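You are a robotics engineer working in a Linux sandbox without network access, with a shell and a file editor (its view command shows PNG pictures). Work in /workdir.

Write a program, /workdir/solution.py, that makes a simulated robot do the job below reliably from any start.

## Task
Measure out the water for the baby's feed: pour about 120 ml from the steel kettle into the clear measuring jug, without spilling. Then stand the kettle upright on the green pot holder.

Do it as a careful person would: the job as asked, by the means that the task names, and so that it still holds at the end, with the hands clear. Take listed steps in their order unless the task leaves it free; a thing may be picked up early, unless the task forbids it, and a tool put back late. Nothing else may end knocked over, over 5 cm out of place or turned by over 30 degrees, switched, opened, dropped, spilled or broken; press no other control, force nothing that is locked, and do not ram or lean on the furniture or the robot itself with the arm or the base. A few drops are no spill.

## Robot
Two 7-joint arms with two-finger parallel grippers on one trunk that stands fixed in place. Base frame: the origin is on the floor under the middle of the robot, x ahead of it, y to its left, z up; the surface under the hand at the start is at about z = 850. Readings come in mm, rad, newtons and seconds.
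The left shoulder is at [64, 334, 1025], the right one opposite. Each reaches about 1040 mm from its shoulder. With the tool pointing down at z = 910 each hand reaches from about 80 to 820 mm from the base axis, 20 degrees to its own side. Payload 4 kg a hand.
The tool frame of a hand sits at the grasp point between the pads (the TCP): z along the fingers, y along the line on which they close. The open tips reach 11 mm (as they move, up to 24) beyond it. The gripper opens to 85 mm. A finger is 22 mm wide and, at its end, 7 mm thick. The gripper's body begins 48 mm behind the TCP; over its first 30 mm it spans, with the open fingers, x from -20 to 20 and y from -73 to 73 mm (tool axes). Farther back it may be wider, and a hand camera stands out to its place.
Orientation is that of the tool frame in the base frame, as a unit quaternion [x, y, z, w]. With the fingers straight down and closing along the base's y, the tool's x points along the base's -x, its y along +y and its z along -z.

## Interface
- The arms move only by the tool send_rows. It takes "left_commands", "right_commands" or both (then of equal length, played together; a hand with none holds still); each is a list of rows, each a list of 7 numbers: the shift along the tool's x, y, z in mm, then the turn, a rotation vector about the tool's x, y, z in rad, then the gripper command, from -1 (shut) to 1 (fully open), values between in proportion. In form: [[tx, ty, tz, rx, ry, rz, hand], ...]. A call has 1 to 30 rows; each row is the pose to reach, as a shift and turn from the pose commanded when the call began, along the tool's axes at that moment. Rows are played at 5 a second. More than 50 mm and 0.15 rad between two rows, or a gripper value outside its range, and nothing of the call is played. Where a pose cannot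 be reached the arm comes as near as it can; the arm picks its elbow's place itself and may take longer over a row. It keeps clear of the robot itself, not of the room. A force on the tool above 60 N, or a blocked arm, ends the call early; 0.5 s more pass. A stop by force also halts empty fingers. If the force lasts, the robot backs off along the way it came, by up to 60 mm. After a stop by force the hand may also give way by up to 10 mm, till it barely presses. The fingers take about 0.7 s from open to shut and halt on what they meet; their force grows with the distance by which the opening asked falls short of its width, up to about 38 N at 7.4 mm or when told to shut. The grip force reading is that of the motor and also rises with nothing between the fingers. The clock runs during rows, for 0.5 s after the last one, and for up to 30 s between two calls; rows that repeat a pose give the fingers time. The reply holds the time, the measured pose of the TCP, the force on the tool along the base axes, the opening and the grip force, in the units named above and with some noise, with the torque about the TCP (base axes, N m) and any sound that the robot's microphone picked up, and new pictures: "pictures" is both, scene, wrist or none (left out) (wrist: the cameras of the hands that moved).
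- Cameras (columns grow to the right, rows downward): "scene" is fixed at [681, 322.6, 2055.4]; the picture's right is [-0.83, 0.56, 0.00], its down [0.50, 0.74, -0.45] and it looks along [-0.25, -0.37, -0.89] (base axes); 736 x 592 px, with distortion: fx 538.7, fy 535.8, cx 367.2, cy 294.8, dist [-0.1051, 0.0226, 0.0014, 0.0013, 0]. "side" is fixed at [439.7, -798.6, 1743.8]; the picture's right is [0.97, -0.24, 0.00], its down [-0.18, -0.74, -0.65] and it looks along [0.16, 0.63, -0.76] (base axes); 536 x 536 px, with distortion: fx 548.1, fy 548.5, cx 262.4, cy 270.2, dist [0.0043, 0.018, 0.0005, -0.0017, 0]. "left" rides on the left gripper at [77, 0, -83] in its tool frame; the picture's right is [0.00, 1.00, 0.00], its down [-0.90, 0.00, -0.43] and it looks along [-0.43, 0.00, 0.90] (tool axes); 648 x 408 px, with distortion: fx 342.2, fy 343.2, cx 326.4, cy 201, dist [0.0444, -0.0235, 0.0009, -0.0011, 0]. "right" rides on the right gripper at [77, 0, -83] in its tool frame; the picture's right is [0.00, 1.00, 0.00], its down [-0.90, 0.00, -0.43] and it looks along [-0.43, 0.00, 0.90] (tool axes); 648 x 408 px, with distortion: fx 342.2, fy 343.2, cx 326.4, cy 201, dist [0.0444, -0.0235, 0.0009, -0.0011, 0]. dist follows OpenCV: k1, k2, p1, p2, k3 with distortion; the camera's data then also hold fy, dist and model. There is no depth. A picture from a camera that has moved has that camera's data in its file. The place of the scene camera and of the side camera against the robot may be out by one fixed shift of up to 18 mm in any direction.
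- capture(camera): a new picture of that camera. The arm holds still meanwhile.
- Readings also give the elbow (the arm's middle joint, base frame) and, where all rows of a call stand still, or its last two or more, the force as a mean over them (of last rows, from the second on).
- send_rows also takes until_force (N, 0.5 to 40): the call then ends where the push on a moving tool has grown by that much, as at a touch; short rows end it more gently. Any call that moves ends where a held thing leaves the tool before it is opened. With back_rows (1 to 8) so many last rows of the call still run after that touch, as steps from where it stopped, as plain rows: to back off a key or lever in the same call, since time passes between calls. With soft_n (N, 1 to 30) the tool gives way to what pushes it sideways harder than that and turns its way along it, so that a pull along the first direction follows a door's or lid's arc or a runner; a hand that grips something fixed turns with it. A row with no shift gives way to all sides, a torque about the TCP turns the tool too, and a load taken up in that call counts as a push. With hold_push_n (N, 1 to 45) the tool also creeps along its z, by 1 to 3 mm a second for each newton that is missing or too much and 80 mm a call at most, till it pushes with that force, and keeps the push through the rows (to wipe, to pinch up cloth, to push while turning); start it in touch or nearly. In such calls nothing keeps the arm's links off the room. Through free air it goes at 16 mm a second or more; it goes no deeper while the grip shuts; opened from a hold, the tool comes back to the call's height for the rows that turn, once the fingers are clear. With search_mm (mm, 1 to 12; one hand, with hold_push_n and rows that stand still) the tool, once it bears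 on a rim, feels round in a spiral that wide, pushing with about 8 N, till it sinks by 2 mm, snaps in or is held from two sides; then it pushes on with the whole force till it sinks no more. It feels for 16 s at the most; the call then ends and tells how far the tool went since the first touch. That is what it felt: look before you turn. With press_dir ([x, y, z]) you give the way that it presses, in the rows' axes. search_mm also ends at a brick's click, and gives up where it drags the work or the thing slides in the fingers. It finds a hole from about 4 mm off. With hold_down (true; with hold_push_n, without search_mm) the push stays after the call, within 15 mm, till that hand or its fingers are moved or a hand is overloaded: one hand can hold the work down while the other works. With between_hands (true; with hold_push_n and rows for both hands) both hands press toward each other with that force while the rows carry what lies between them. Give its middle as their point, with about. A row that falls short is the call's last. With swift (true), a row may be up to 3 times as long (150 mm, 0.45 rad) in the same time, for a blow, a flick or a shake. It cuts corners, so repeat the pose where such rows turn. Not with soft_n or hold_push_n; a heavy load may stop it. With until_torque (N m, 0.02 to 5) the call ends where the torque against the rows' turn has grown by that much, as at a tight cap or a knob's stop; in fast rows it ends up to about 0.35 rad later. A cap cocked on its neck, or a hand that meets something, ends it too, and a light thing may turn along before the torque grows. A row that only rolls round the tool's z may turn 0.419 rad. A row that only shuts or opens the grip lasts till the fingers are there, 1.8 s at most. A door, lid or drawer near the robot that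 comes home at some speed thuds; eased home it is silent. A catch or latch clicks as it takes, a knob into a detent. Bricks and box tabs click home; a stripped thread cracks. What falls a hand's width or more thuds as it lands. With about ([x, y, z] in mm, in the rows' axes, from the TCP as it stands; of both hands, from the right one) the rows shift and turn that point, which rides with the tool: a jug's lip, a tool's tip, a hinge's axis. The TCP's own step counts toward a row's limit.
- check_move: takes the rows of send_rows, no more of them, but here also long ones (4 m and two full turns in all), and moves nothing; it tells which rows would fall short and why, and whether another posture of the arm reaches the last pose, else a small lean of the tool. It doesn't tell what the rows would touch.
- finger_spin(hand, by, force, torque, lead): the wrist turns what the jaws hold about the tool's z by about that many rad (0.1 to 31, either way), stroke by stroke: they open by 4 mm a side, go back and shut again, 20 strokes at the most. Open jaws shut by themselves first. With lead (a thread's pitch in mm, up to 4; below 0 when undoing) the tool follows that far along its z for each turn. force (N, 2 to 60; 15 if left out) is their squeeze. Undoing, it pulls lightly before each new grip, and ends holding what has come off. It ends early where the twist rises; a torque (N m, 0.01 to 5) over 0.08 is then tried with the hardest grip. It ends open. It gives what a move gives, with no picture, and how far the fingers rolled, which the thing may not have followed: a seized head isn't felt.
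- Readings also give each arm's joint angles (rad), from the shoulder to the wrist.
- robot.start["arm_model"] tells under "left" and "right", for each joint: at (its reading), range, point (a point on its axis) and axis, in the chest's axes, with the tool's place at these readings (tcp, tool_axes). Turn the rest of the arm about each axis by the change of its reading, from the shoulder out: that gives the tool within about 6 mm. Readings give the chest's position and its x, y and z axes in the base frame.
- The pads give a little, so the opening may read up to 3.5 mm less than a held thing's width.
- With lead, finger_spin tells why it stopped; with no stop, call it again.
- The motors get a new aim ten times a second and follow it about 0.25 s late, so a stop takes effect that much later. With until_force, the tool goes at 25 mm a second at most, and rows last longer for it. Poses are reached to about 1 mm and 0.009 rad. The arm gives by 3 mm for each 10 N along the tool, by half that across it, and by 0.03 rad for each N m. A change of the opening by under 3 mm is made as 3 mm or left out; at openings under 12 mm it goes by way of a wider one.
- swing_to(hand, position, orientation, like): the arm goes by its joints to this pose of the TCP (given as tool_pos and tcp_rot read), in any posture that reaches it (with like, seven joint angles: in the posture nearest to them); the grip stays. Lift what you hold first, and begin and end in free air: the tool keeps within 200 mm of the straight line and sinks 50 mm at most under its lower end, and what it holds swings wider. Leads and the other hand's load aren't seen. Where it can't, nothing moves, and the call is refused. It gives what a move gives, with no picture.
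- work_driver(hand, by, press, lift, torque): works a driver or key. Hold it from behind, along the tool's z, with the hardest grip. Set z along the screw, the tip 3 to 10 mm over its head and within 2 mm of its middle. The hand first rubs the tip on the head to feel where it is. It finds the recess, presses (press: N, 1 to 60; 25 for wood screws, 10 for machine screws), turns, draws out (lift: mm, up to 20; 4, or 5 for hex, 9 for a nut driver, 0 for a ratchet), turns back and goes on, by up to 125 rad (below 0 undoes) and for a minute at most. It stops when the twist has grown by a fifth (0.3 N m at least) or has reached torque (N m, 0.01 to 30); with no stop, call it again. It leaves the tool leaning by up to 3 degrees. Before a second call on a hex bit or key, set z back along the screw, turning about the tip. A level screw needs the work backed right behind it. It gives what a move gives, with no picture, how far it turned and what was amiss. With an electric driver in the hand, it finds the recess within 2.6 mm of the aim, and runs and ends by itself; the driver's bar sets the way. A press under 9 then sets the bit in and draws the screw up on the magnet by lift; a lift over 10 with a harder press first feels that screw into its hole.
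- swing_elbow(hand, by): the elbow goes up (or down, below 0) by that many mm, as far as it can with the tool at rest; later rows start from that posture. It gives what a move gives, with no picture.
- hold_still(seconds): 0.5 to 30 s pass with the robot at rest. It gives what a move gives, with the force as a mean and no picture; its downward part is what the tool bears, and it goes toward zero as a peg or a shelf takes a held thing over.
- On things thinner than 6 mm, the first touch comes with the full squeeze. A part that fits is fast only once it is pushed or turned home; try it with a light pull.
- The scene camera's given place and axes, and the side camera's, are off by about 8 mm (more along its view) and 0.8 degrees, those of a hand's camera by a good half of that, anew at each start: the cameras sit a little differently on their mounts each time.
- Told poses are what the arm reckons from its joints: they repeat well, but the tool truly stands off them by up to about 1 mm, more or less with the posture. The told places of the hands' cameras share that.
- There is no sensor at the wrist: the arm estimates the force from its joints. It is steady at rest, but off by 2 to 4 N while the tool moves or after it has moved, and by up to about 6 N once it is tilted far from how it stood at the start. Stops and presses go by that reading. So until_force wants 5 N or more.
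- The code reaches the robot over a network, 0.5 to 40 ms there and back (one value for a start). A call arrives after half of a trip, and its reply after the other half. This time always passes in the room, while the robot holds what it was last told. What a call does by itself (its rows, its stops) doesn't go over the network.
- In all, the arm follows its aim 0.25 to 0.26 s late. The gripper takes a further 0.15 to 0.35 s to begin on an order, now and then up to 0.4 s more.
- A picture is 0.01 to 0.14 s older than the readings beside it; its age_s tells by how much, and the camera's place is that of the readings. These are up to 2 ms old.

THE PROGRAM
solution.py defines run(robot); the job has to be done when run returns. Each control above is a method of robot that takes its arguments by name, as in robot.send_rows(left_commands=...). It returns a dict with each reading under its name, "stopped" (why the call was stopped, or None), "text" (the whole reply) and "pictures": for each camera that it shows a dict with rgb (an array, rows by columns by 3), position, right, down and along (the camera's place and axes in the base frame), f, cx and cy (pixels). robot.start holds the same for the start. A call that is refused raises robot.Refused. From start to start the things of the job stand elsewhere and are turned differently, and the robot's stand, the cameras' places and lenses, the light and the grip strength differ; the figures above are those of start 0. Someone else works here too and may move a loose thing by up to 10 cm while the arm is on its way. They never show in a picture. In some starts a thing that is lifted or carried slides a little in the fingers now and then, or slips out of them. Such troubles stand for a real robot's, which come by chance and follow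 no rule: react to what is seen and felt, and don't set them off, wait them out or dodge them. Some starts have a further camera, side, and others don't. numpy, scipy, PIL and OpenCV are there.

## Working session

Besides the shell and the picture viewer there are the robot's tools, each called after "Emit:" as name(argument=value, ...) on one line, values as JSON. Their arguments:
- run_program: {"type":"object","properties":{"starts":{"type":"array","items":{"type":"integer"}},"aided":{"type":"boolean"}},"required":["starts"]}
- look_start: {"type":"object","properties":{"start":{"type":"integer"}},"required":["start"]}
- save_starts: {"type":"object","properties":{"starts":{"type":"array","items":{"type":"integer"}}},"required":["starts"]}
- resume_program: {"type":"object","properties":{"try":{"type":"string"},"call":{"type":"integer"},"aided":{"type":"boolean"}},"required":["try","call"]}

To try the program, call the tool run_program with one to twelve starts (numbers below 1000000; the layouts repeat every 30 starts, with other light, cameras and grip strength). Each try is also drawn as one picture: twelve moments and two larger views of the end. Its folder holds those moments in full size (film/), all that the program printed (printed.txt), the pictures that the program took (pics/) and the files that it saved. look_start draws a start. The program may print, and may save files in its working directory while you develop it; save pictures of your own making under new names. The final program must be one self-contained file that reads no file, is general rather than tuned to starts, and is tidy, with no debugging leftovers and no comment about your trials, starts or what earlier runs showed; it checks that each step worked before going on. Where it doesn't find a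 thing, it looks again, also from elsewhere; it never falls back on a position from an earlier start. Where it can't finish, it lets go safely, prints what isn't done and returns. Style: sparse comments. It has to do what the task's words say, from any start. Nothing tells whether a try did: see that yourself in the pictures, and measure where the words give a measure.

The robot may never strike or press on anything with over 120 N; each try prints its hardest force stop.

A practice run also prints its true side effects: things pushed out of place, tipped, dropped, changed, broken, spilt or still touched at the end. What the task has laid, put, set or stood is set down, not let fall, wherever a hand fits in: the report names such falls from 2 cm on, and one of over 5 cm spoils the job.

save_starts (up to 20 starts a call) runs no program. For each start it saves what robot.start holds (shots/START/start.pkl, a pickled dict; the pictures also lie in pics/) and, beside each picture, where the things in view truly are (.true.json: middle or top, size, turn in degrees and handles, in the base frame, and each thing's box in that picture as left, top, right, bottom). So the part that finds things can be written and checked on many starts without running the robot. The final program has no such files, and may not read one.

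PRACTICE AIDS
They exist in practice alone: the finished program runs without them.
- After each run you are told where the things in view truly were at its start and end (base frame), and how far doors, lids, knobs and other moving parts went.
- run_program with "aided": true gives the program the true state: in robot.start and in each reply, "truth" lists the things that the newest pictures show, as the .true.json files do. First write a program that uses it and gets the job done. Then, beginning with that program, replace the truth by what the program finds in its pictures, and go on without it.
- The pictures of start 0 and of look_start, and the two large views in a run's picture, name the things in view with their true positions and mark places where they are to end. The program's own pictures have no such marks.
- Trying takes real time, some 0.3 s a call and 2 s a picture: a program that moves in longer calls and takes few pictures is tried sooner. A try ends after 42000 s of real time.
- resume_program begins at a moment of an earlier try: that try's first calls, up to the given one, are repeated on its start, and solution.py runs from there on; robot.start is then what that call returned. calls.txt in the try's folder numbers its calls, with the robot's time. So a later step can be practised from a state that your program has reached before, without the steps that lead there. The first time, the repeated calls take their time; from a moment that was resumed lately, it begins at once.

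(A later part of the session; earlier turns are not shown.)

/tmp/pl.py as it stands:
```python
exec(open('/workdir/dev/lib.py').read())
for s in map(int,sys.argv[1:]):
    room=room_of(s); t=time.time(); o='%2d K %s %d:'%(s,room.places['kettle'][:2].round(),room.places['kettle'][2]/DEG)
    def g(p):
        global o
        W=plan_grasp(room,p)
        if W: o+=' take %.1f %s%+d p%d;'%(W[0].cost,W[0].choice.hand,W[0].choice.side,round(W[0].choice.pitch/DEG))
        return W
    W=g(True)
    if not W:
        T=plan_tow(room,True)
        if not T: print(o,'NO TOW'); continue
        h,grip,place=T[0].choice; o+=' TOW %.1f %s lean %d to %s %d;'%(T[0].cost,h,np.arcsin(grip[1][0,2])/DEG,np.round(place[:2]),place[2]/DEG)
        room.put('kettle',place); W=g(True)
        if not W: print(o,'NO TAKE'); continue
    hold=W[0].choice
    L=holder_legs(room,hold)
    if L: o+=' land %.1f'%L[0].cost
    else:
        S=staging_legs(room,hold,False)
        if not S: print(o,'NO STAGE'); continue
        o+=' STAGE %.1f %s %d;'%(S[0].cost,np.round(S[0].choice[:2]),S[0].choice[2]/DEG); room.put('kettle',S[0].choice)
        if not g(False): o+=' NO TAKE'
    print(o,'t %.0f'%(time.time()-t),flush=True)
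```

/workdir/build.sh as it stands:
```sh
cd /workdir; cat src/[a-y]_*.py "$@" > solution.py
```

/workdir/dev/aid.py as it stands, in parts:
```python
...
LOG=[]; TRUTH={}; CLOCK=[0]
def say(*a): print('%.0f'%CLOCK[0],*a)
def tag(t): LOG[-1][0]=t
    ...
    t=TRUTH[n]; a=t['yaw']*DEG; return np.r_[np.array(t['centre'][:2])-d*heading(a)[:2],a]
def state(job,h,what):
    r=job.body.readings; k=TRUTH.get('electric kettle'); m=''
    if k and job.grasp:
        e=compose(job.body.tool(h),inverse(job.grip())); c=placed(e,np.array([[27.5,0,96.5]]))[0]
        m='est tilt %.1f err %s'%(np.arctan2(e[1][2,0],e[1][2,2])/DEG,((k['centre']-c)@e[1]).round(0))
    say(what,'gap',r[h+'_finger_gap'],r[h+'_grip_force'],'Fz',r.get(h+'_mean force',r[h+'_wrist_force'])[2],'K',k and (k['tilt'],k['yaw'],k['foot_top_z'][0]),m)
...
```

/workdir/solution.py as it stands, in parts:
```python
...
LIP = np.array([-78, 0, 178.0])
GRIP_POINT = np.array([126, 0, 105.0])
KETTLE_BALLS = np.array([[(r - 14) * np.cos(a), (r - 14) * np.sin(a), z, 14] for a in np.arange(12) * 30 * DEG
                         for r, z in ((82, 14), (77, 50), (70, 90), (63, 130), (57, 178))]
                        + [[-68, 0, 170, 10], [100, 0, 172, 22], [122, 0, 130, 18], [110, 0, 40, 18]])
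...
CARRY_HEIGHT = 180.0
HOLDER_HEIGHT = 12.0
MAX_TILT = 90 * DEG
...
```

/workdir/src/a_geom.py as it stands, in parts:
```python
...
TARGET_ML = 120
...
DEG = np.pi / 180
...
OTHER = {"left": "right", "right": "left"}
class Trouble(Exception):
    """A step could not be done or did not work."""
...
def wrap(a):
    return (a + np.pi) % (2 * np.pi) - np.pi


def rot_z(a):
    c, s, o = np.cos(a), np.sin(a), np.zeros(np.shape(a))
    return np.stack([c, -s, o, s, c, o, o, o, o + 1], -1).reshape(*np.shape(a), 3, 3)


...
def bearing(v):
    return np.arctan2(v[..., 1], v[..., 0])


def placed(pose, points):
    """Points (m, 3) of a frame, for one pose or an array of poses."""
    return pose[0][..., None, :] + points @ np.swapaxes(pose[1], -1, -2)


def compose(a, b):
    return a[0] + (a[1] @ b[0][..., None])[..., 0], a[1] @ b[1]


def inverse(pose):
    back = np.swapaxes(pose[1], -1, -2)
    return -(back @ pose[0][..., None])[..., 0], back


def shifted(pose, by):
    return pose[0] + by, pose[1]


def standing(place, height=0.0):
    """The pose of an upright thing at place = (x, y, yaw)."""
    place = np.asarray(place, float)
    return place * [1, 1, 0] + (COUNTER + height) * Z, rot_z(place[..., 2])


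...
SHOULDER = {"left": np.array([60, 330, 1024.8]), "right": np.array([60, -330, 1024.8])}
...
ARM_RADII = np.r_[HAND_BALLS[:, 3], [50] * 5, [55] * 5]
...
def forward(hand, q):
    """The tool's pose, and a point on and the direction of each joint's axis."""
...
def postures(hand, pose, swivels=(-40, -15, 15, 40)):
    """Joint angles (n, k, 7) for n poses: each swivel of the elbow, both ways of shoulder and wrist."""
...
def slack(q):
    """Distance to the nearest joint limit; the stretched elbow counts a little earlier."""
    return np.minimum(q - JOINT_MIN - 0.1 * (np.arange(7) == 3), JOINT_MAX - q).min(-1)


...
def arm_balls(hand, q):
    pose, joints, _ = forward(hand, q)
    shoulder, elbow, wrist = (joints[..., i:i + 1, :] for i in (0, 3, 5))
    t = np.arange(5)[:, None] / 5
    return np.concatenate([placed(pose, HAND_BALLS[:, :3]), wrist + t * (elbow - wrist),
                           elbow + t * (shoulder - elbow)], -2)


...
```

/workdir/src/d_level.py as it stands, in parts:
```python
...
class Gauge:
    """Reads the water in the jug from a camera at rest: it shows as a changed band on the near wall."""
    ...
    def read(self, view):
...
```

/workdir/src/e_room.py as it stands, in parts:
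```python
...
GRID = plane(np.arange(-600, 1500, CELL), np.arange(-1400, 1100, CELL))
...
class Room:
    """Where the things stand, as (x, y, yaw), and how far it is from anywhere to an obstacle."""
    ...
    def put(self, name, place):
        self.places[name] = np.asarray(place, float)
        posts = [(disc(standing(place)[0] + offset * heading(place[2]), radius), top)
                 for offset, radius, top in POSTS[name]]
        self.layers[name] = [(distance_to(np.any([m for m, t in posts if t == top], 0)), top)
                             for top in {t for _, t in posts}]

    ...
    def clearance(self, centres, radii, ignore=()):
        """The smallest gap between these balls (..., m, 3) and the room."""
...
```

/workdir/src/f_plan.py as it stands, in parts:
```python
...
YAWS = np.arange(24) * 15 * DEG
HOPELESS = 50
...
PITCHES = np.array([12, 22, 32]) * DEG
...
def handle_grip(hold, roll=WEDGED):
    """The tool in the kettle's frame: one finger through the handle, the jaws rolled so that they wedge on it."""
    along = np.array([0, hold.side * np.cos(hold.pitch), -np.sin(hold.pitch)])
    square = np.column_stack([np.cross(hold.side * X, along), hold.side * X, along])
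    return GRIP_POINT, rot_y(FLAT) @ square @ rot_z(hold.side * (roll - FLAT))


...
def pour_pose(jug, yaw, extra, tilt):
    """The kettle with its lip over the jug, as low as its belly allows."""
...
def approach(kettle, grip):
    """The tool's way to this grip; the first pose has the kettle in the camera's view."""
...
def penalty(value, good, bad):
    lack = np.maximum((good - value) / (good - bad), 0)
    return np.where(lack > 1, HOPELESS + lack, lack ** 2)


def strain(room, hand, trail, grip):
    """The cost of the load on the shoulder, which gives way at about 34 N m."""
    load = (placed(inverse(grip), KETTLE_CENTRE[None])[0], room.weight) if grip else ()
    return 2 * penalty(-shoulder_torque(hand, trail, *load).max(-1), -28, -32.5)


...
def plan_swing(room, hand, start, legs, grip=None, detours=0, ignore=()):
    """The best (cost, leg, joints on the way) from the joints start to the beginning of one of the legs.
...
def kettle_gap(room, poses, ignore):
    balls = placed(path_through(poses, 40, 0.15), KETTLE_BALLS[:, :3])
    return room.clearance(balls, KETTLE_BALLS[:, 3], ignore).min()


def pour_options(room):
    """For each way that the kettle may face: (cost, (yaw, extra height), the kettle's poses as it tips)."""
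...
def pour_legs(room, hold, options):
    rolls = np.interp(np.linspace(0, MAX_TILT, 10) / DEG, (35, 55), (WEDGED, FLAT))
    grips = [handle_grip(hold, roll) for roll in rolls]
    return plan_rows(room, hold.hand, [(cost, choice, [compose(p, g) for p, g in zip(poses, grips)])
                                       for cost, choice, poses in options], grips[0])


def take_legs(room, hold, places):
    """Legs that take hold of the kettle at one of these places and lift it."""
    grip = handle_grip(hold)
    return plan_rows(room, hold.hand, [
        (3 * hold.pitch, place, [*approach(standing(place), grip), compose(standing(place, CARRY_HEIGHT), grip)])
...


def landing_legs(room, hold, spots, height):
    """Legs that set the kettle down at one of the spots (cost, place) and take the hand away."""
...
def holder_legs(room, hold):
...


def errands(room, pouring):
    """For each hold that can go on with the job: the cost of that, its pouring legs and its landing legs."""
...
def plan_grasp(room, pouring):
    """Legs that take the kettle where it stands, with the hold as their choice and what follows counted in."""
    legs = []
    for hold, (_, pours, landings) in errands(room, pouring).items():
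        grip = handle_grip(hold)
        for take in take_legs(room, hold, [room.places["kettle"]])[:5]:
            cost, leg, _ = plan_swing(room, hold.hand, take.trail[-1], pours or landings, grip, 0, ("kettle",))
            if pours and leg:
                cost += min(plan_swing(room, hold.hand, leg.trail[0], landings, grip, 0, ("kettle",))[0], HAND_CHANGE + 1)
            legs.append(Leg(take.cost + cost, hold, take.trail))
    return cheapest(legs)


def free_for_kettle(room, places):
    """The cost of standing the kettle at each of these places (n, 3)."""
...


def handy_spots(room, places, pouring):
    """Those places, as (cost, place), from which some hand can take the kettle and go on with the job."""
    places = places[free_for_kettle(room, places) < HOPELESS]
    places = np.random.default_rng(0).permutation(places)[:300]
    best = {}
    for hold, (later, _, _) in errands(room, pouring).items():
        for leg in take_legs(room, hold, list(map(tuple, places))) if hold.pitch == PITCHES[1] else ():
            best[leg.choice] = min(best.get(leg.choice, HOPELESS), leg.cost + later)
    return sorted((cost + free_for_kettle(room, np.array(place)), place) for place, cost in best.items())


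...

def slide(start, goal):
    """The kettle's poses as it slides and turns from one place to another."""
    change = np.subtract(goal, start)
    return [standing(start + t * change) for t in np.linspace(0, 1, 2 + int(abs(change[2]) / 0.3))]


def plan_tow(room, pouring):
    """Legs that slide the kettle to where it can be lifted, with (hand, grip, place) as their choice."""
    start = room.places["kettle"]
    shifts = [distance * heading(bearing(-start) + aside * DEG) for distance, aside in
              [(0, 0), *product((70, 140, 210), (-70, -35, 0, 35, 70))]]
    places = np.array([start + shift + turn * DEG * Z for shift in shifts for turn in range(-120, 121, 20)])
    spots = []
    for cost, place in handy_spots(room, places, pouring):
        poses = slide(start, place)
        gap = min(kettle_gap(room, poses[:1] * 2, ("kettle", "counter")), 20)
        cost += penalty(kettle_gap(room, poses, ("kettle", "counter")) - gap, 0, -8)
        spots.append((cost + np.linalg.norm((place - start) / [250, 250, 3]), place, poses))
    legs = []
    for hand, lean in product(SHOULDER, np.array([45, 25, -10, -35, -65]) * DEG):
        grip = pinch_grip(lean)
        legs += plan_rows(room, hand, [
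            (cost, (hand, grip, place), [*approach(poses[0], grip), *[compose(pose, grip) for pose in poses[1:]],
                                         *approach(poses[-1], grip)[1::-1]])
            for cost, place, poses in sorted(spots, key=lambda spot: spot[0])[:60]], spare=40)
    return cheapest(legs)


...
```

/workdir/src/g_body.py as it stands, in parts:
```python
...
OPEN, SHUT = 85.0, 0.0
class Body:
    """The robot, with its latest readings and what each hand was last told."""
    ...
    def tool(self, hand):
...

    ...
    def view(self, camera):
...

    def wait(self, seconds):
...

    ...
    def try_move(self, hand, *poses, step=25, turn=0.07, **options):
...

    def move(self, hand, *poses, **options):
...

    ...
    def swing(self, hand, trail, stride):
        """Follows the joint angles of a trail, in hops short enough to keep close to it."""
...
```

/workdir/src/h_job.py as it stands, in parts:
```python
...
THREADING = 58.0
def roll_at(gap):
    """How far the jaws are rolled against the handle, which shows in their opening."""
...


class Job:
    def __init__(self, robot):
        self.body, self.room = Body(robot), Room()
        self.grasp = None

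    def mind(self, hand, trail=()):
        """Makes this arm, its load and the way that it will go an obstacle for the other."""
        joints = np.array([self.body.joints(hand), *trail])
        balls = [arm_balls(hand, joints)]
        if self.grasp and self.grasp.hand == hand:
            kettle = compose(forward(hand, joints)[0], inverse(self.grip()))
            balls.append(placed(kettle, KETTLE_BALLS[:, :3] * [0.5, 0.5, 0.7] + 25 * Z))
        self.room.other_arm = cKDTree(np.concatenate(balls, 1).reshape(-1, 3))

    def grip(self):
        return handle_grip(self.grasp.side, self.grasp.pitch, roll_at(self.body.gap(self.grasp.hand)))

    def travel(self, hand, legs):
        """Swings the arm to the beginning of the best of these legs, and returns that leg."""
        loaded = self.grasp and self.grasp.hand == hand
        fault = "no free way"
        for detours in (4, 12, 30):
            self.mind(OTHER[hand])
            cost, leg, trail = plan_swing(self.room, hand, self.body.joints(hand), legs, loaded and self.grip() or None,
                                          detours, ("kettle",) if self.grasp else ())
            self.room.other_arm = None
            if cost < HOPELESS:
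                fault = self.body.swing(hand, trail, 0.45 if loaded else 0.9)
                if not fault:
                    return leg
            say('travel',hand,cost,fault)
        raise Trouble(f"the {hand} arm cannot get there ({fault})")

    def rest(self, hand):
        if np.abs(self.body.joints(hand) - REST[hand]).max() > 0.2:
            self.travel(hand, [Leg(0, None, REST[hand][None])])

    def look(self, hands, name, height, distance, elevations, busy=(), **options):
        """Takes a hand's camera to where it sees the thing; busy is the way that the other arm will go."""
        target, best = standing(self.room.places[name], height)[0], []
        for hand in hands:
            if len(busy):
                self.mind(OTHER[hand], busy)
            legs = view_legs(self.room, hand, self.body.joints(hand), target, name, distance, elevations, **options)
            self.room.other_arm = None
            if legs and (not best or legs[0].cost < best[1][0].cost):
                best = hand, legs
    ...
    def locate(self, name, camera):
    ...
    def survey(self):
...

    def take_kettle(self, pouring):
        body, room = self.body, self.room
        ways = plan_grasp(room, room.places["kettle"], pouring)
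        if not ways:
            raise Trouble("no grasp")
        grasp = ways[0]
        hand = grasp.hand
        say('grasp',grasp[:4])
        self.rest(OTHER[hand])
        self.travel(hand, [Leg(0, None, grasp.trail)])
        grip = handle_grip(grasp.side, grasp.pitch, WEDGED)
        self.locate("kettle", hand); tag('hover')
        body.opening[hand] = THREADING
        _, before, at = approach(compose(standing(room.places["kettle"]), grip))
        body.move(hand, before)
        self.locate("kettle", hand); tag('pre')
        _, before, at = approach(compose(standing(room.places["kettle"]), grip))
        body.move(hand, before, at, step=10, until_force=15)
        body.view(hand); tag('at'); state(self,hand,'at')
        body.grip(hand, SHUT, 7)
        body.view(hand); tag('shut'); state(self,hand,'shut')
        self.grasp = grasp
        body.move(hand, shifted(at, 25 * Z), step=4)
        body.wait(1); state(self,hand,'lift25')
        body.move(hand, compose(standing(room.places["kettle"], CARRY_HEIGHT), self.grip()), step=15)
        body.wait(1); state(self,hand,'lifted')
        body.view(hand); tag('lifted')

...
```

View /workdir/pics/m.png

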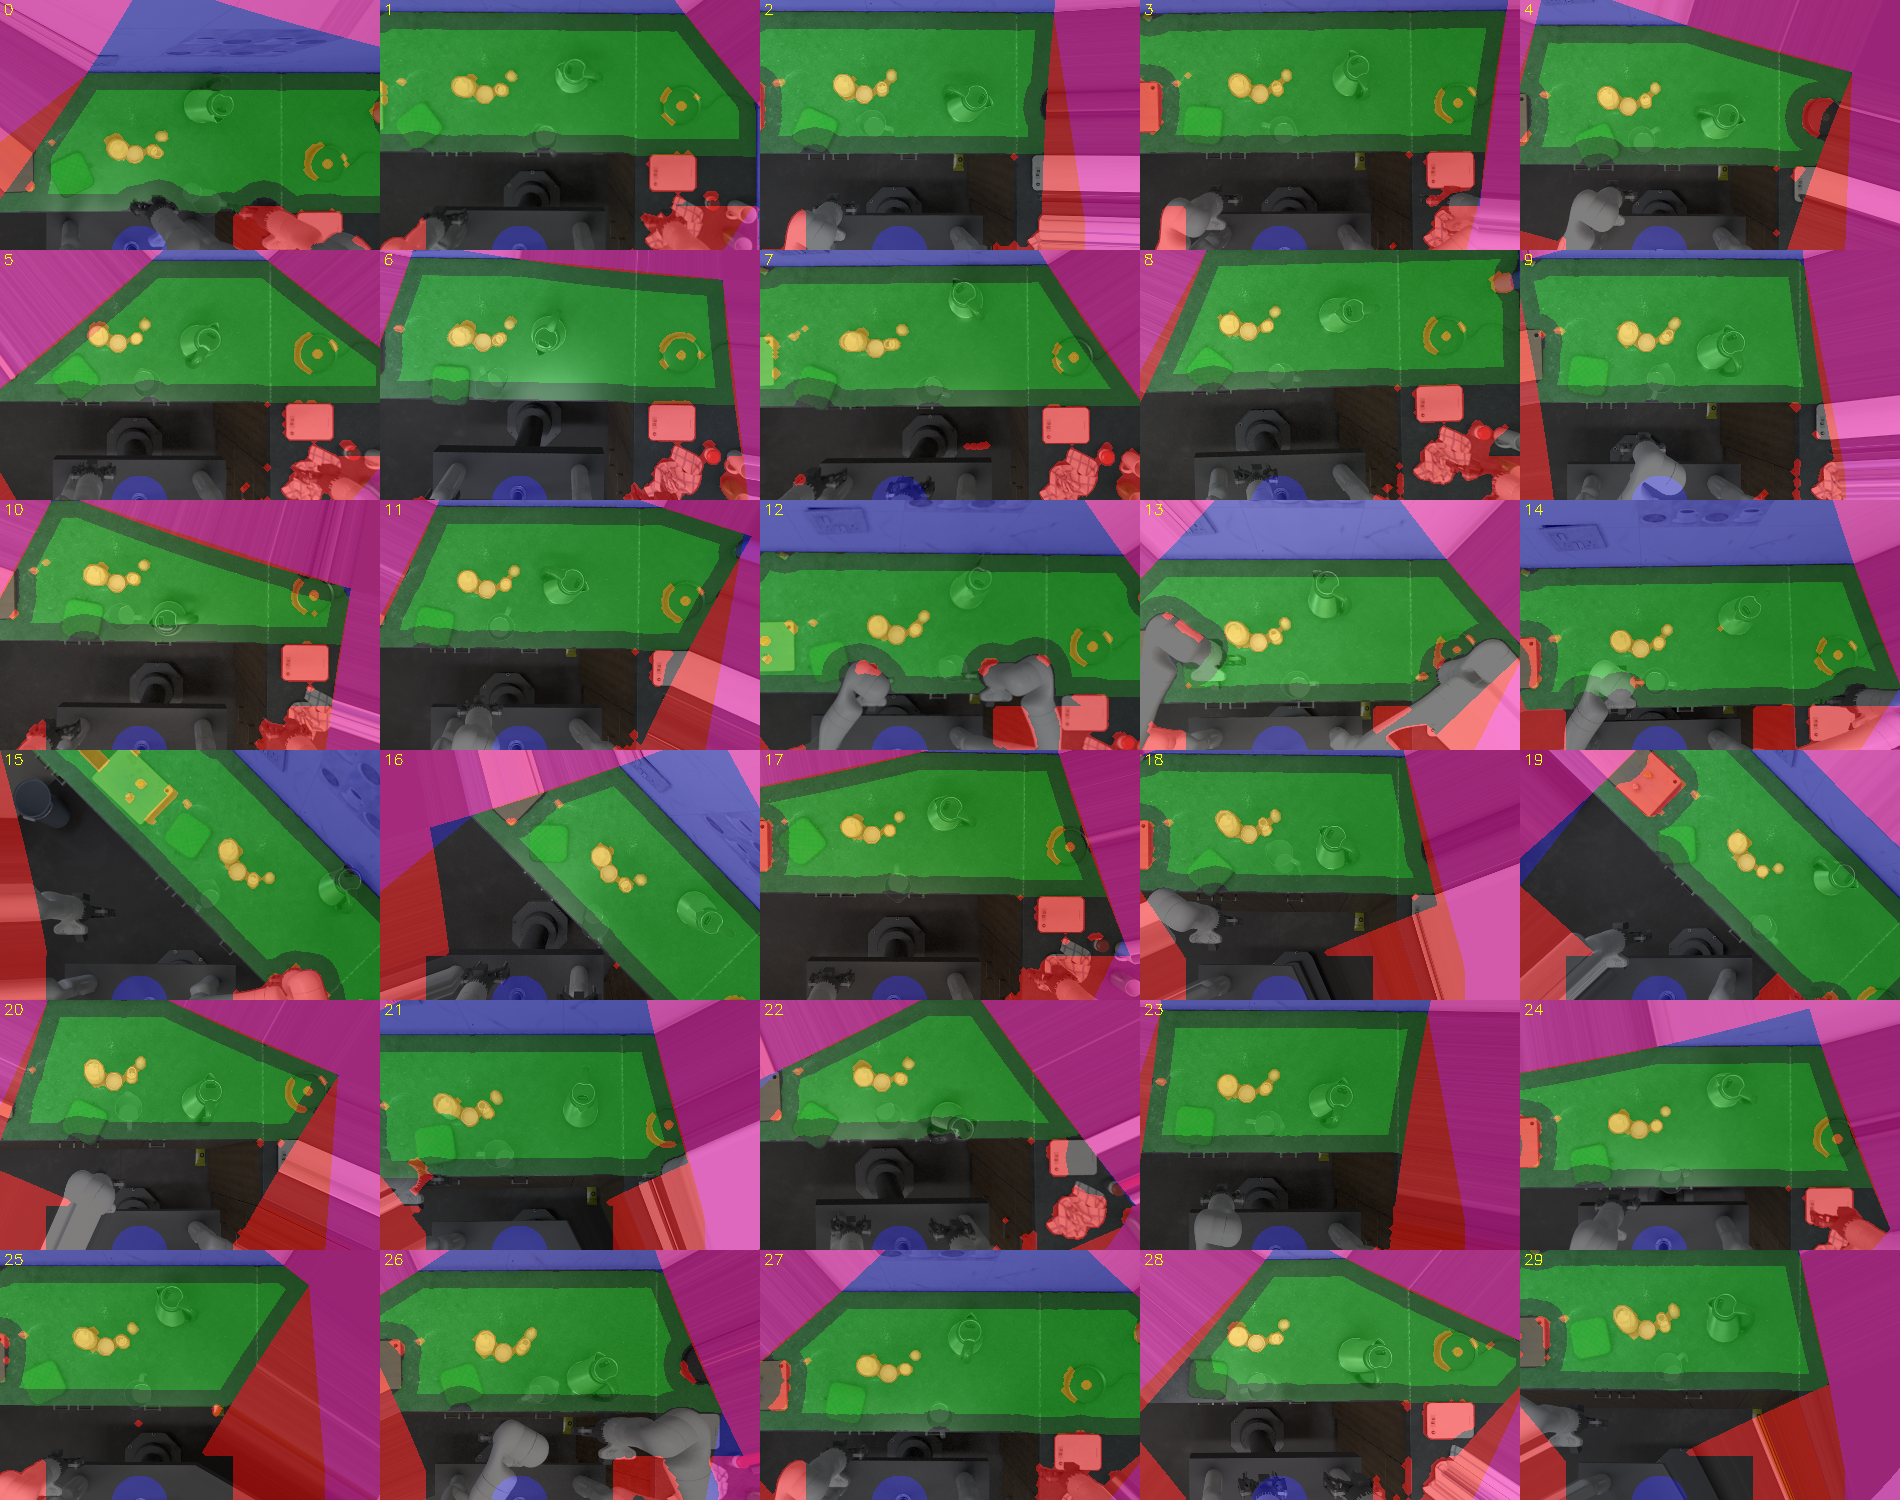

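```bash
cd /workdir && python3 - <<'E'
s=open('src/f_plan.py').read()
a=s.index('def handy_spots'); b=s.index('def slide')
s=s[:a]+'''def ease(room, hold, places):
    """A quick estimate of the cost of holding the kettle at each of these places."""
    grip = handle_grip(hold)
    q = postures(hold.hand, compose(standing(places), grip), (-30, 30))
    gap = room.clearance(arm_balls(hold.hand, q), ARM_RADII, ("kettle",))
    return (2 * penalty(slack(q), 0.5, 0.1) + 2 * penalty(gap, 40, 0) + strain(room, hold.hand, q[:, :, None], grip)).min(1)


def handy_spots(room, places, costs, pouring):
    """Those places, as (cost, place), from which some hand can take the kettle and go on with the job."""
    costs = costs + free_for_kettle(room, places)
    places, costs, best = places[costs < HOPELESS], costs[costs < HOPELESS], {}
    for hold, (later, _, _) in errands(room, pouring).items():
        if hold.pitch == PITCHES[1] and len(places):
            estimate = costs + ease(room, hold, places)
            known = {tuple(places[i]): costs[i] for i in np.argsort(estimate)[:120] if estimate[i] < HOPELESS}
            for leg in take_legs(room, hold, known):
                best[leg.choice] = min(best.get(leg.choice, HOPELESS), known[leg.choice] + leg.cost + later)
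    return sorted((cost, place) for place, cost in best.items())


def staging_legs(room, hold, pouring):
    """Legs that stand the kettle on the bare counter, where it can be taken up again for what is left to do."""
    points = GRID[::6, ::6][room.footing[::6, ::6] > 85]
    points = points[np.all([np.linalg.norm(points - s, axis=1) < 920 for s in SHOULDER.values()], 0)]
    places = np.array([(x, y, yaw) for x, y, _ in points for yaw in YAWS]).reshape(-1, 3)
    places = places[free_for_kettle(room, places) < HOPELESS]
    return landing_legs(room, hold, handy_spots(room, places, ease(room, hold, places), pouring)[:100], 0)


'''+s[b:]
a=s.index('    spots = []\n    for cost, place in handy_spots'); b=s.index('    legs = []\n    for hand, lean')
s=s[:a]+'''    gap = min(kettle_gap(room, slide(start, start), ("kettle", "counter")), 20)
    costs = [penalty(kettle_gap(room, slide(start, place), ("kettle", "counter")) - gap, 0, -8)
             + np.linalg.norm((place - start) / [250, 250, 3]) for place in places]
    spots = [(cost, place, slide(start, place)) for cost, place in handy_spots(room, places, np.array(costs), pouring)]
'''+s[b:]
s=s.replace("for cost, place, poses in sorted(spots, key=lambda spot: spot[0])[:60]]","for cost, place, poses in spots[:80]]")
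s=s.replace("penalty(kettle_gap(room, slide(start, place), (\"kettle\", \"counter\")) - gap, 0, -8)","penalty(kettle_gap(room, slide(start, place), (\"kettle\", \"counter\")) - gap, 0, -8)")
open('src/f_plan.py','w').write(s)
E
export OMP_NUM_THREADS=1; (python3 /tmp/pl.py $(seq 0 14) > /tmp/o1 2>&1 &  python3 /tmp/pl.py $(seq 15 29) > /tmp/o2 2>&1; wait); cat /tmp/o1 /tmp/o2 | grep -E "TOW|STAGE|rror"
```

```text
 0 K [ 722. -319.] -14: TOW 2.1 right lean 45 to [ 658. -291.] -33; take 2.5 right+1 p22; land 0.7 t 6
 1 K [ 875. -273.] -102: take 5.8 right+1 p12; STAGE 1.7 [600. 190.] 285; take 0.7 left+1 p12; t 4
 2 K [ 730. -326.] 67: take 5.3 right-1 p12; STAGE 1.2 [ 630. -140.] 180; take 1.9 left+1 p22; t 4
 3 K [ 850. -333.] -157: take 6.4 right+1 p22; STAGE 2.5 [ 630. -170.] 225; take 1.7 left+1 p12; t 4
 6 K [ 829. -161.] -23: TOW 3.2 right lean 45 to [ 720. -341.] 57; take 3.1 right-1 p12; land 1.2 t 6
 7 K [1013. -334.] -143: TOW 5.2 right lean -65 to [ 812. -395.] -123; take 5.3 right+1 p12; STAGE 1.5 [600. 160.] 285; take 0.8 left+1 p12; t 7
 8 K [ 897. -273.] -85: take 7.8 right+1 p12; STAGE 2.4 [ 690. -170.] 210; take 1.7 left+1 p12; t 3
 9 K [ 735. -265.] -162: take 6.0 right+1 p22; STAGE 2.1 [ 660. -140.] 225; take 1.7 left+1 p12; t 4
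10 K [ 660. -149.] -86: take 7.9 right+1 p32; STAGE 2.2 [ 690. -170.] 210; take 2.0 left+1 p12; t 4
11 K [ 795. -200.] 63: TOW 3.5 right lean 45 to [ 591. -148.] 103; take 2.2 left-1 p12; land 0.0 t 6
12 K [ 795. -336.] -19: TOW 2.1 right lean 45 to [ 731. -309.] -58; take 2.5 right+1 p22; land 0.5 t 6
17 K [ 939. -244.] -118: take 9.8 right+1 p22; STAGE 3.0 [ 690. -200.] 210; take 2.3 left+1 p12; t 2
18 K [ 742. -261.] -121: take 5.5 right+1 p12; STAGE 2.8 [ 660. -230.] 195; take 2.8 left+1 p12; t 3
21 K [ 709. -330.] -7: TOW 2.9 right lean 25 to [ 604. -148.] 32; take 2.8 left-1 p22; land 0.0 t 6
22 K [ 644. -212.] 116: take 7.9 right-1 p32; STAGE 1.6 [ 690. -140.] 180; take 1.5 left+1 p12; t 3
23 K [ 742. -225.] 170: take 5.7 right-1 p22; STAGE 1.2 [ 630. -140.] 180; take 1.8 left+1 p22; t 4
25 K [ 966. -169.] -121: TOW 8.2 right lean -65 to [ 759. -133.] -101; take 5.5 right+1 p12; STAGE 3.3 [ 660. -200.] 210; take 1.9 left+1 p12; t 7
28 K [ 718. -369.] 180: take 6.2 right+1 p22; STAGE 1.6 [630. -80.] 239; take 1.9 left+1 p22; t 4
29 K [ 855. -316.] -105: take 5.9 right+1 p12; STAGE 4.3 [ 660. -260.] 195; take 3.4 left+1 p12; t 3
```

```bash
cd /workdir && python3 - <<'E'
s=open('src/h_job.py').read()
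a=s.index('class Job'); b=s.index('    def rest(')
s=s[:a]+'''class Job:
    def __init__(self, robot):
        self.body, self.room = Body(robot), Room()
        self.hold, self.poured = None, False

    def carries(self, hand):
        return self.hold is not None and self.hold.hand == hand

    def grip(self):
        return handle_grip(self.hold, roll_at(self.body.gap(self.hold.hand)))

    def mind(self, hand, trail=()):
        """Makes this arm, its load and the way that it will go an obstacle for the other."""
        joints = np.array([self.body.joints(hand), *trail])
        balls = [arm_balls(hand, joints)]
        if self.carries(hand):
            kettle = compose(forward(hand, joints)[0], inverse(self.grip()))
            balls.append(placed(kettle, KETTLE_BALLS[:, :3] * [0.5, 0.5, 0.7] + 25 * Z))
        self.room.other_arm = cKDTree(np.concatenate(balls, 1).reshape(-1, 3))

    def route(self, hand, legs, detours=4):
        grip = self.grip() if self.carries(hand) else None
        return plan_swing(self.room, hand, self.body.joints(hand), legs, grip, detours, ("kettle",) if self.hold else ())

    def travel(self, hand, legs):
        """Swings the arm to the beginning of the best of these legs, and returns that leg."""
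        fault = "no free way"
        for detours in (4, 12, 30):
            self.mind(OTHER[hand])
            cost, leg, trail = self.route(hand, legs, detours)
            self.room.other_arm = None
            if cost < HOPELESS:
                fault = self.body.swing(hand, trail, 0.45 if self.carries(hand) else 0.9)
                if not fault:
                    return leg
            say('travel',hand,cost,fault)
        raise Trouble(f"the {hand} arm cannot get there ({fault})")

'''+s[b:]
a=s.index('    def take_kettle')
s=s[:a]+'''    def reach(self, hand, grip, opening):
        """From above, takes the open jaws to this grip; False if the kettle is no longer there."""
        body, room = self.body, self.room
        planned = room.places["kettle"]
        self.locate("kettle", hand); tag('hover')
        if np.linalg.norm((room.places["kettle"] - planned)[:2]) > 25:
            return False
        body.opening[hand] = opening
        _, before, at = approach(standing(room.places["kettle"]), grip)
        body.move(hand, before)
        self.locate("kettle", hand); tag('pre')
        body.move(hand, at, step=10, until_force=15)
        body.grip(hand, SHUT, 7); state(self,hand,'shut')
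        return True

    def let_go(self, hand, grip, opening):
        body = self.body
        body.grip(hand, opening)
        self.hold = None
        kettle = compose(body.aim[hand], inverse(grip))
        self.room.put("kettle", (*kettle[0][:2], bearing(kettle[1][:, 0])))
        body.move(hand, *approach(kettle, grip)[1::-1], step=15)
        body.grip(hand, OPEN, 1)
        self.locate("kettle", hand); tag('left')

    def tow_kettle(self):
        body, room = self.body, self.room
        legs = plan_tow(room, not self.poured)
        if not legs:
            raise Trouble("no hand can take the kettle where it stands")
        hand = legs[0].choice[0]
        self.rest(OTHER[hand])
        _, grip, place = self.travel(hand, [leg for leg in legs if leg.choice[0] == hand][:12]).choice
        say('tow',hand,np.arcsin(grip[1][0,2])/DEG,room.places['kettle'],np.array(place))
        if self.reach(hand, grip, OPEN):
            start = room.places["kettle"]
            goal = np.r_[place[:2], start[2] + wrap(place[2] - start[2])]
            body.move(hand, *[compose(pose, grip) for pose in slide(start, goal)[1:]], step=10, turn=0.06)
            body.view('scene'); state(self,hand,'towed')
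            self.let_go(hand, grip, OPEN); say(room.places['kettle'])

    def take_kettle(self):
        body, room = self.body, self.room
        legs = plan_grasp(room, not self.poured)
        if not legs:
            return self.tow_kettle()
        hand = legs[0].choice.hand
        self.rest(OTHER[hand])
        hold = self.travel(hand, [leg for leg in legs if leg.choice.hand == hand][:12]).choice
        say('take',hold)
        if self.reach(hand, handle_grip(hold), THREADING):
            self.hold = hold
            body.move(hand, shifted(body.aim[hand], 25 * Z), step=4)
            body.wait(1); state(self,hand,'lift25')
            body.move(hand, compose(standing(room.places["kettle"], CARRY_HEIGHT), self.grip()), step=15)
            body.wait(1); body.view('scene'); tag('lifted'); state(self,hand,'lifted')

    def pour(self):
        body, room, hand = self.body, self.room, self.hold.hand
        cost, leg, way = self.route(hand, pour_legs(room, self.hold, pour_options(room))[:40])
        yaw, extra = leg.choice
        say('pour',cost,yaw/DEG,extra)
        eye = self.look([OTHER[hand]], "jug", 30, 280, (38, 30, 46), [*way, *leg.trail],
                        azimuth_cost=lambda a: penalty(np.abs(wrap(a - yaw)), 2, 1))
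        self.locate("jug", eye); tag('watch')
        self.travel(hand, [leg])
        body.wait(1)
        body.view('scene'); tag('ready'); state(self,hand,'ready')
        gauge = Gauge(self.locate("jug", eye), room.places["jug"]); tag('empty')

        def tip(tilt, turn):
            roll = roll_at(body.gap(hand))
            poses = [compose(pour_pose(room.places["jug"], yaw, extra, t), handle_grip(self.hold, roll))
                     for t in np.linspace(self.tilt, tilt, 2 + int(abs(tilt - self.tilt) / 0.1))[1:]]
            body.move(hand, *poses, step=12, turn=turn)
            self.tilt = tilt + roll_at(body.gap(hand)) - roll

        def read(what):
            ml = gauge.read(body.view(eye)); tag('pour'); state(self,hand,what+' %.1f ml %.0f'%(self.tilt/DEG,ml))
            return ml

        self.tilt, ml = 0, 0
        tip(0, .03)
        while ml < TARGET_ML - 8 and self.tilt < MAX_TILT:
            tip(self.tilt + (10 if self.tilt < 29 * DEG else 2 if ml == 0 else np.clip((TARGET_ML - ml) / 40, .3, 2)) * DEG, 0.02)
            ml = read('tilt')
            for dt in (.5, 1, 1.5) if ml else ():
                body.wait(dt); ml = read('  wait')
        body.view('scene'); tag('tilted'); state(self,hand,'tilted')
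        tip(self.tilt - 10 * DEG, 0.06)
        body.wait(2); read('stop')
        while self.tilt > 1 * DEG:
            tip(max(self.tilt - 12 * DEG, 0), 0.04); say('back %.1f'%(self.tilt/DEG),body.gap(hand))
        tip(0, .03)
        read('poured'); tag('poured')
        body.view('scene'); tag('upright'); state(self,hand,'upright')
        self.poured = True

    def set_down(self):
        body, room, hand = self.body, self.room, self.hold.hand
        self.rest(OTHER[hand])
        cost, leg, way = self.route(hand, holder_legs(room, self.hold)[:40], 8)
        on_holder = cost < HOPELESS
        if not on_holder:
            cost, leg, way = self.route(hand, staging_legs(room, self.hold, not self.poured)[:40], 8)
        say('set down',on_holder,cost,np.array(leg.choice))
        height = HOLDER_HEIGHT if on_holder else 0
        room.places["spot"] = np.array(leg.choice)
        eye = self.look([OTHER[hand]], "spot", 120, 480, (35, 25, 45), [*way, *leg.trail])
        del room.places["spot"]
        body.view(eye); tag('spot')
        self.travel(hand, [leg])
        body.view(eye); tag('above'); state(self,hand,'above')
        body.move(hand, compose(standing(leg.choice, height + 30), self.grip()), step=15)
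        body.wait(1); body.view(eye); tag('low'); state(self,hand,'low')
        say(body.try_move(hand, shifted(body.aim[hand], -45 * Z), step=2, until_force=7))
        body.wait(1); body.view(eye); tag('touch'); state(self,hand,'touch')
        self.let_go(hand, self.grip(), THREADING); say(room.places['kettle'],np.array(leg.choice))
        body.view(eye); tag('end')
        return on_holder

    def work(self):
        self.survey()
        for hand in sorted(SHOULDER, key=lambda h: -abs(self.body.tool(h)[0][1])):
            self.rest(hand)
        self.survey(); tag('scene')
        for name, height, distance, elevations in (("holder", 12, 400, (65, 55, 45)), ("jug", 70, 380, (55, 45, 65)),
                                                   ("kettle", 150, 360, (60, 50, 70, 40))):
            self.locate(name, self.look(SHOULDER, name, height, distance, elevations)); tag(name)
        for _ in range(6):
            self.take_kettle()
            if self.hold and not self.poured:
                self.pour()
            if self.hold and self.set_down():
                return
'''
open('src/h_job.py','w').write(s)
s=open('dev/aid.py').read()
a=s.index('def state'); b=s.index('def run')
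s=s[:a]+'''from scipy.optimize import least_squares
def true_pose(T):
    k=T['electric kettle']; A=[(27.5,0,96.5),(123.2,0,105)]; B=[k['centre'],k['handles'][0]]
    for n,p in(('kettle switch',(106.5,.3,188.3)),('kettle lid',(.2,.3,185.3))):
        if n in T: A.append(p); B.append(T[n]['centre'])
    A,B=np.array(A,float),np.array(B,float)
    def f(x):
        R=Rotation.from_euler('ZYX',x[3:]).as_matrix()
        return np.r_[(x[:3]+A@R.T-B).ravel(),(np.arccos(R[2,2])/DEG-k['tilt'])*.7,wrap(x[3]-k['yaw']*DEG)/DEG*.7*np.cos(x[4]),x[5]*2]
    x=least_squares(f,np.r_[B[0],k['yaw']*DEG,-k['tilt']*DEG,0.01]).x
    return x[:3],Rotation.from_euler('ZYX',x[3:]).as_matrix()
def state(job,h,what):
    r=job.body.readings; T={t['name']:t for t in LOG[-1][2].get('truth',[])}; k=T.get('electric kettle'); m=''
    if k and job.hold:
        e=compose(job.body.tool(h),inverse(job.grip())); t=true_pose(T); d=compose(inverse(e),t)
        m='est %.1f true %.1f rot %s slide %s lip %s %d'%(np.arctan2(e[1][2,0],e[1][2,2])/DEG,np.arctan2(t[1][2,0],t[1][2,2])/DEG,(Rotation.from_matrix(d[1]).as_rotvec()/DEG).round(),(placed(d,GRIP_POINT[None])[0]-GRIP_POINT).round(),((placed(t,LIP[None])-placed(e,LIP[None]))[0]@rot_z(bearing(e[1][:,1])-np.pi/2)).round(),('kettle lid' in T)+('kettle switch' in T))
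    elif k: m=str((k['tilt'],k['yaw'],k['centre']))
    say(what,'gap',r[h+'_finger_gap'],r[h+'_grip_force'],'Fz',r.get(h+'_mean force',r[h+'_wrist_force'])[2],m)
'''+s[b:]
s=s.replace("print('%.0f'%CLOCK[0],*a)","print('%.1f'%CLOCK[0],*a)")
open('dev/aid.py','w').write(s)
E
sh build.sh dev/aid.py
```

```text
(no output)
```

Emit:
run_program(starts=[9,12], aided=true)

```text
start 9: the program ran to its end; ended at 140 s after 126 calls; force stops 0; side effects: kettle is still touched; picture: runs/018_start9/film.png
truly, at the start (base frame, mm): electric kettle middle [709.0, -273.0, 946.0], turned -162.0 degrees; measuring jug middle [579.0, 26.0, 922.0], turned 159.0 degrees; pot holder middle [633.0, 342.0, 856.0], turned -99.0 degrees; kitchen scale tare button middle [345.0, -784.0, 869.0], slid to -0.0 (shut 0.0, open 2.0); kettle switch middle [634.0, -298.0, 1038.0], turned to 0.0 degrees (shut 0.0, open 12.0)
truly, at the end (base frame, mm): electric kettle middle [639.0, -128.0, 1121.0], turned -74.0 degrees; measuring jug middle [579.0, 26.0, 922.0], turned 159.0 degrees; pot holder middle [633.0, 342.0, 856.0], turned -99.0 degrees; kettle switch middle [661.0, -205.0, 1212.0], turned to 0.0 degrees (shut 0.0, open 12.0); kettle lid middle [632.0, -102.0, 1209.0], turned to -0.0 degrees (shut 0.0, open 80.0); baby bottle middle [800.0, -27.0, 896.0], turned -115.0 degrees; baby bottle hood middle [871.0, -72.0, 884.0], turned -70.0 degrees; teal teat ring middle [871.0, -72.0, 877.0], turned -70.0 degrees; jar lid middle [782.0, 61.0, 857.0], turned -90.0 degrees
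truly, parts that move: kitchen scale tare button slides from 0 (shut) to 2 (open) mm: -0 at the start, -0 to -0 on the way, -0 at the end; kettle switch turns from 0 (shut) to 12 (open) degrees: 0 at the start, 0 to 0 on the way, 0 at the end; kettle lid turns from 0 (shut) to 80 (open) degrees: -0 at the start, -0 to -0 on the way, -0 at the end
 5. -1.] 2
107.5 tilt 65.0 ml 0 gap 21.3 41.3 Fz -8.0 est 64.6 true 64.2 rot [1. 0. 1.] slide [ 1.  9. -6.] lip [ 4.  4. -1.] 2
108.5 tilt 67.0 ml 0 gap 21.3 41.3 Fz -8.0 est 66.6 true 66.4 rot [0. 0. 1.] slide [ 1.  8. -5.] lip [ 4.  6. -1.] 2
109.5 tilt 69.0 ml 0 gap 21.3 41.7 Fz -8.0 est 68.9 true 68.4 rot [0. 0. 1.] slide [ 1.  9. -6.] lip [4. 5. 0.] 2
110.7 tilt 71.0 ml 0 gap 21.3 41.8 Fz -8.0 est 70.9 true 70.6 rot [0. 0. 1.] slide [ 1.  9. -6.] lip [ 5.  5. -0.] 2
111.8 tilt 73.0 ml 0 gap 21.3 41.6 Fz -8.0 est 72.7 true 72.2 rot [-0.  1.  1.] slide [ 1.  8. -6.] lip [4. 6. 1.] 2
112.7 tilt 75.0 ml 0 gap 21.3 41.5 Fz -8.0 est 75.0 true 74.5 rot [0. 1. 1.] slide [ 0.  9. -6.] lip [ 4.  5. -0.] 2
113.7 tilt 77.0 ml 0 gap 21.3 42.2 Fz -8.0 est 76.8 true 76.2 rot [1. 1. 1.] slide [ 1.  8. -6.] lip [4. 5. 1.] 2
114.7 tilt 79.0 ml 113 gap 21.3 42.1 Fz -8.0 est 78.8 true 78.3 rot [1. 1. 1.] slide [ 1.  9. -6.] lip [4. 6. 1.] 2
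115.7   wait 79.0 ml 115 gap 21.3 41.1 Fz -6.17 est 78.8 true 78.1 rot [1. 1. 1.] slide [ 1.  8. -6.] lip [4. 5. 1.] 2
117.2   wait 79.0 ml 128 gap 21.3 42.5 Fz -5.84 est 78.8 true 78.3 rot [1. 1. 1.] slide [ 1.  9. -5.] lip [4. 5. 1.] 2
119.3   wait 79.0 ml 166 gap 21.3 41.9 Fz -5.62 est 78.8 true 78.1 rot [1. 1. 1.] slide [ 1.  9. -6.] lip [4. 5. 1.] 2
119.3 tilted gap 21.3 41.9 Fz -5.62 est 78.8 true 78.1 rot [1. 1. 1.] slide [ 1.  9. -6.] lip [4. 5. 1.] 2
123.1 stop 69.0 ml 162 gap 21.3 41.9 Fz -7.97 est 69.2 true 68.3 rot [0. 1. 1.] slide [ 1.  9. -6.] lip [3. 5. 1.] 2
124.9 back 57.0 21.3
126.6 back 45.0 21.3
128.3 back 33.0 21.3
130.1 back 21.0 21.3
131.8 back 9.0 21.3
133.1 back 0.0 21.3
133.8 poured 0.0 ml 161 gap 21.3 41.7 Fz -4.36 est 0.1 true 0.2 rot [ 0. -0.  1.] slide [ 1.  8. -6.] lip [ 1.  5. -6.] 2
133.8 upright gap 21.3 41.7 Fz -4.36 est 0.1 true 0.2 rot [ 0. -0.  1.] slide [ 1.  8. -6.] lip [ 1.  5. -6.] 2
139.8 set down False 2.9863388039597165 [ 690.   -170.      3.67]
Traceback (most recent call last):
  File "solution.py", line 1015, in run
    try: Job(Spy(robot)).work()
         ~~~~~~~~~~~~~~~~~~~~^^
  File "solution.py", line 973, in work
    if self.hold and self.set_down():
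                     ~~~~~~~~~~~~~^^
  File "solution.py", line 948, in set_down
    eye = self.look([OTHER[hand]], "spot", 120, 480, (35, 25, 45), [*way, *leg.trail])
  File "solution.py", line 822, in look
    raise Trouble(f"no hand can get a view of the {name}")
<run_path>.Trouble: no hand can get a view of the spot
139.8 calls 127

start 12: the program ran to its end; ended at 166 s after 141 calls; force stops 0; side effects: kettle is still touched; picture: runs/018_start12/film.png
truly, at the start (base frame, mm): electric kettle middle [821.0, -345.0, 946.0], turned -19.0 degrees; measuring jug middle [404.0, -248.0, 922.0], turned -120.0 degrees; pot holder middle [443.0, 354.0, 856.0], turned 14.0 degrees; milk powder jar middle [615.0, 102.0, 897.0], turned -90.0 degrees; measuring scoop middle [636.0, 99.0, 891.0], turned 179.0 degrees; jar lid middle [581.0, 11.0, 857.0], turned -90.0 degrees; baby bottle middle [600.0, -77.0, 896.0], turned -115.0 degrees
truly, at the end (base frame, mm): electric kettle middle [563.0, -400.0, 1125.0], turned -30.0 degrees; measuring jug middle [419.0, -335.0, 922.0], turned -120.0 degrees; pot holder middle [443.0, 354.0, 856.0], turned 14.0 degrees; kettle switch middle [632.0, -444.0, 1215.0], turned to 0.0 degrees (shut 0.0, open 12.0); kettle lid middle [539.0, -389.0, 1214.0], turned to -0.0 degrees (shut 0.0, open 80.0); onion end middle [462.0, 660.0, 868.0], turned -20.0 degrees; chopping board middle [518.0, 687.0, 856.0], turned -88.0 degrees; lemon peel middle [545.0, 660.0, 868.0], turned -65.0 degrees; baby bottle hood middle [671.0, -122.0, 884.0], turned -70.0 degrees; teal teat ring middle [671.0, -122.0, 877.0], turned -70.0 degrees; baby bottle middle [600.0, -77.0, 896.0], turned -115.0 degrees
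truly, parts that move: kettle lid turns from 0 (shut) to 80 (open) degrees: -0 at the start, -0 to -0 on the way, -0 at the end; kitchen scale tare button slides from 0 (shut) to 2 (open) mm: -0 at the start, -0 to -0 on the way, -0 at the end; kettle switch turns from 0 (shut) to 12 (open) degrees: 0 at the start, 0 to 0 on the way, 0 at the end; sink light switch turns from -7 (shut) to 7 (open) degrees: -7 at the start, -7 to -7 on the way, -7 at the end; ceiling light switch turns from -7 (shut) to 7 (open) degrees: 7 at the start, 7 to 7 on the way, 7 at the end; left socket switch turns from -7 (shut) to 7 (open) degrees: -7 at the start, -7 to -7 on the way, -7 at the end; right socket switch turns from -7 (shut) to 7 (open) degrees: -7 at the start, -7 to -7 on the way, -7 at the end
6.1 Fz -13.24 est 61.9 true 61.6 rot [2. 0. 1.] slide [ 1. -0. -3.] lip [ 2. -4.  1.] 2
131.4 tilt 64.0 ml 0 gap 21.3 35.8 Fz -13.24 est 63.8 true 63.7 rot [2. 0. 0.] slide [ 1.  0. -3.] lip [ 3. -4.  0.] 2
132.4 tilt 66.0 ml 0 gap 21.3 36.0 Fz -13.24 est 66.2 true 65.9 rot [2. 0. 1.] slide [ 1.  0. -3.] lip [ 2. -4.  1.] 2
133.3 tilt 68.0 ml 0 gap 21.3 35.6 Fz -13.24 est 67.9 true 67.7 rot [2. 0. 0.] slide [ 1. -0. -3.] lip [ 3. -4.  1.] 2
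134.3 tilt 70.0 ml 0 gap 21.3 36.1 Fz -13.24 est 70.0 true 69.4 rot [2. 1. 0.] slide [ 1. -0. -3.] lip [ 2. -4.  2.] 2
135.2 tilt 72.0 ml 0 gap 21.3 35.8 Fz -13.24 est 71.6 true 71.3 rot [2. 0. 1.] slide [ 1. -0. -3.] lip [ 2. -5.  1.] 2
136.2 tilt 74.0 ml 0 gap 21.3 35.1 Fz -13.24 est 73.9 true 73.4 rot [2. 1. 0.] slide [ 1. -0. -3.] lip [ 2. -4.  1.] 2
137.1 tilt 76.0 ml 55 gap 21.3 36.3 Fz -13.24 est 76.0 true 75.6 rot [2. 0. 1.] slide [ 1.  0. -3.] lip [ 2. -4.  1.] 2
138.2   wait 76.0 ml 99 gap 21.3 35.5 Fz -13.12 est 76.1 true 75.5 rot [2. 1. 0.] slide [ 1. -1. -3.] lip [ 1. -4.  1.] 2
139.7   wait 76.0 ml 127 gap 21.3 35.3 Fz -12.86 est 76.0 true 75.5 rot [2. 0. 0.] slide [ 1. -1. -3.] lip [ 2. -4.  1.] 2
141.8   wait 76.0 ml 130 gap 21.3 36.5 Fz -12.63 est 76.0 true 75.5 rot [2. 0. 0.] slide [ 1. -1. -3.] lip [ 2. -4.  1.] 2
141.8 tilted gap 21.3 36.5 Fz -12.63 est 76.0 true 75.7 rot [2. 0. 0.] slide [ 1. -1. -3.] lip [ 2. -4.  1.] 2
145.7 stop 66.0 ml 145 gap 21.3 36.0 Fz -11.81 est 66.3 true 65.9 rot [2. 0. 0.] slide [ 1.  0. -3.] lip [ 2. -4.  1.] 2
147.5 back 54.0 21.3
149.2 back 42.0 21.3
151.2 back 30.0 21.3
153.0 back 18.0 21.3
154.9 back 8.2 21.6
156.2 back 0.0 21.6
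156.9 poured 0.0 ml 146 gap 21.6 35.9 Fz -12.45 est -0.0 true -1.0 rot [ 2.  1. -0.] slide [ 2.  0. -4.] lip [ 3. -1. -0.] 2
156.9 upright gap 21.6 35.9 Fz -12.45 est -0.0 true -1.0 rot [ 2.  1. -0.] slide [ 2.  0. -4.] lip [ 3. -1. -0.] 2
165.7 set down True 0.7910676453802983 [443.  354.    5.5]
Traceback (most recent call last):
  File "solution.py", line 1015, in run
    try: Job(Spy(robot)).work()
         ~~~~~~~~~~~~~~~~~~~~^^
  File "solution.py", line 973, in work
    if self.hold and self.set_down():
                     ~~~~~~~~~~~~~^^
  File "solution.py", line 948, in set_down
    eye = self.look([OTHER[hand]], "spot", 120, 480, (35, 25, 45), [*way, *leg.trail])
  File "solution.py", line 822, in look
    raise Trouble(f"no hand can get a view of the {name}")
<run_path>.Trouble: no hand can get a view of the spot
165.7 calls 142
```

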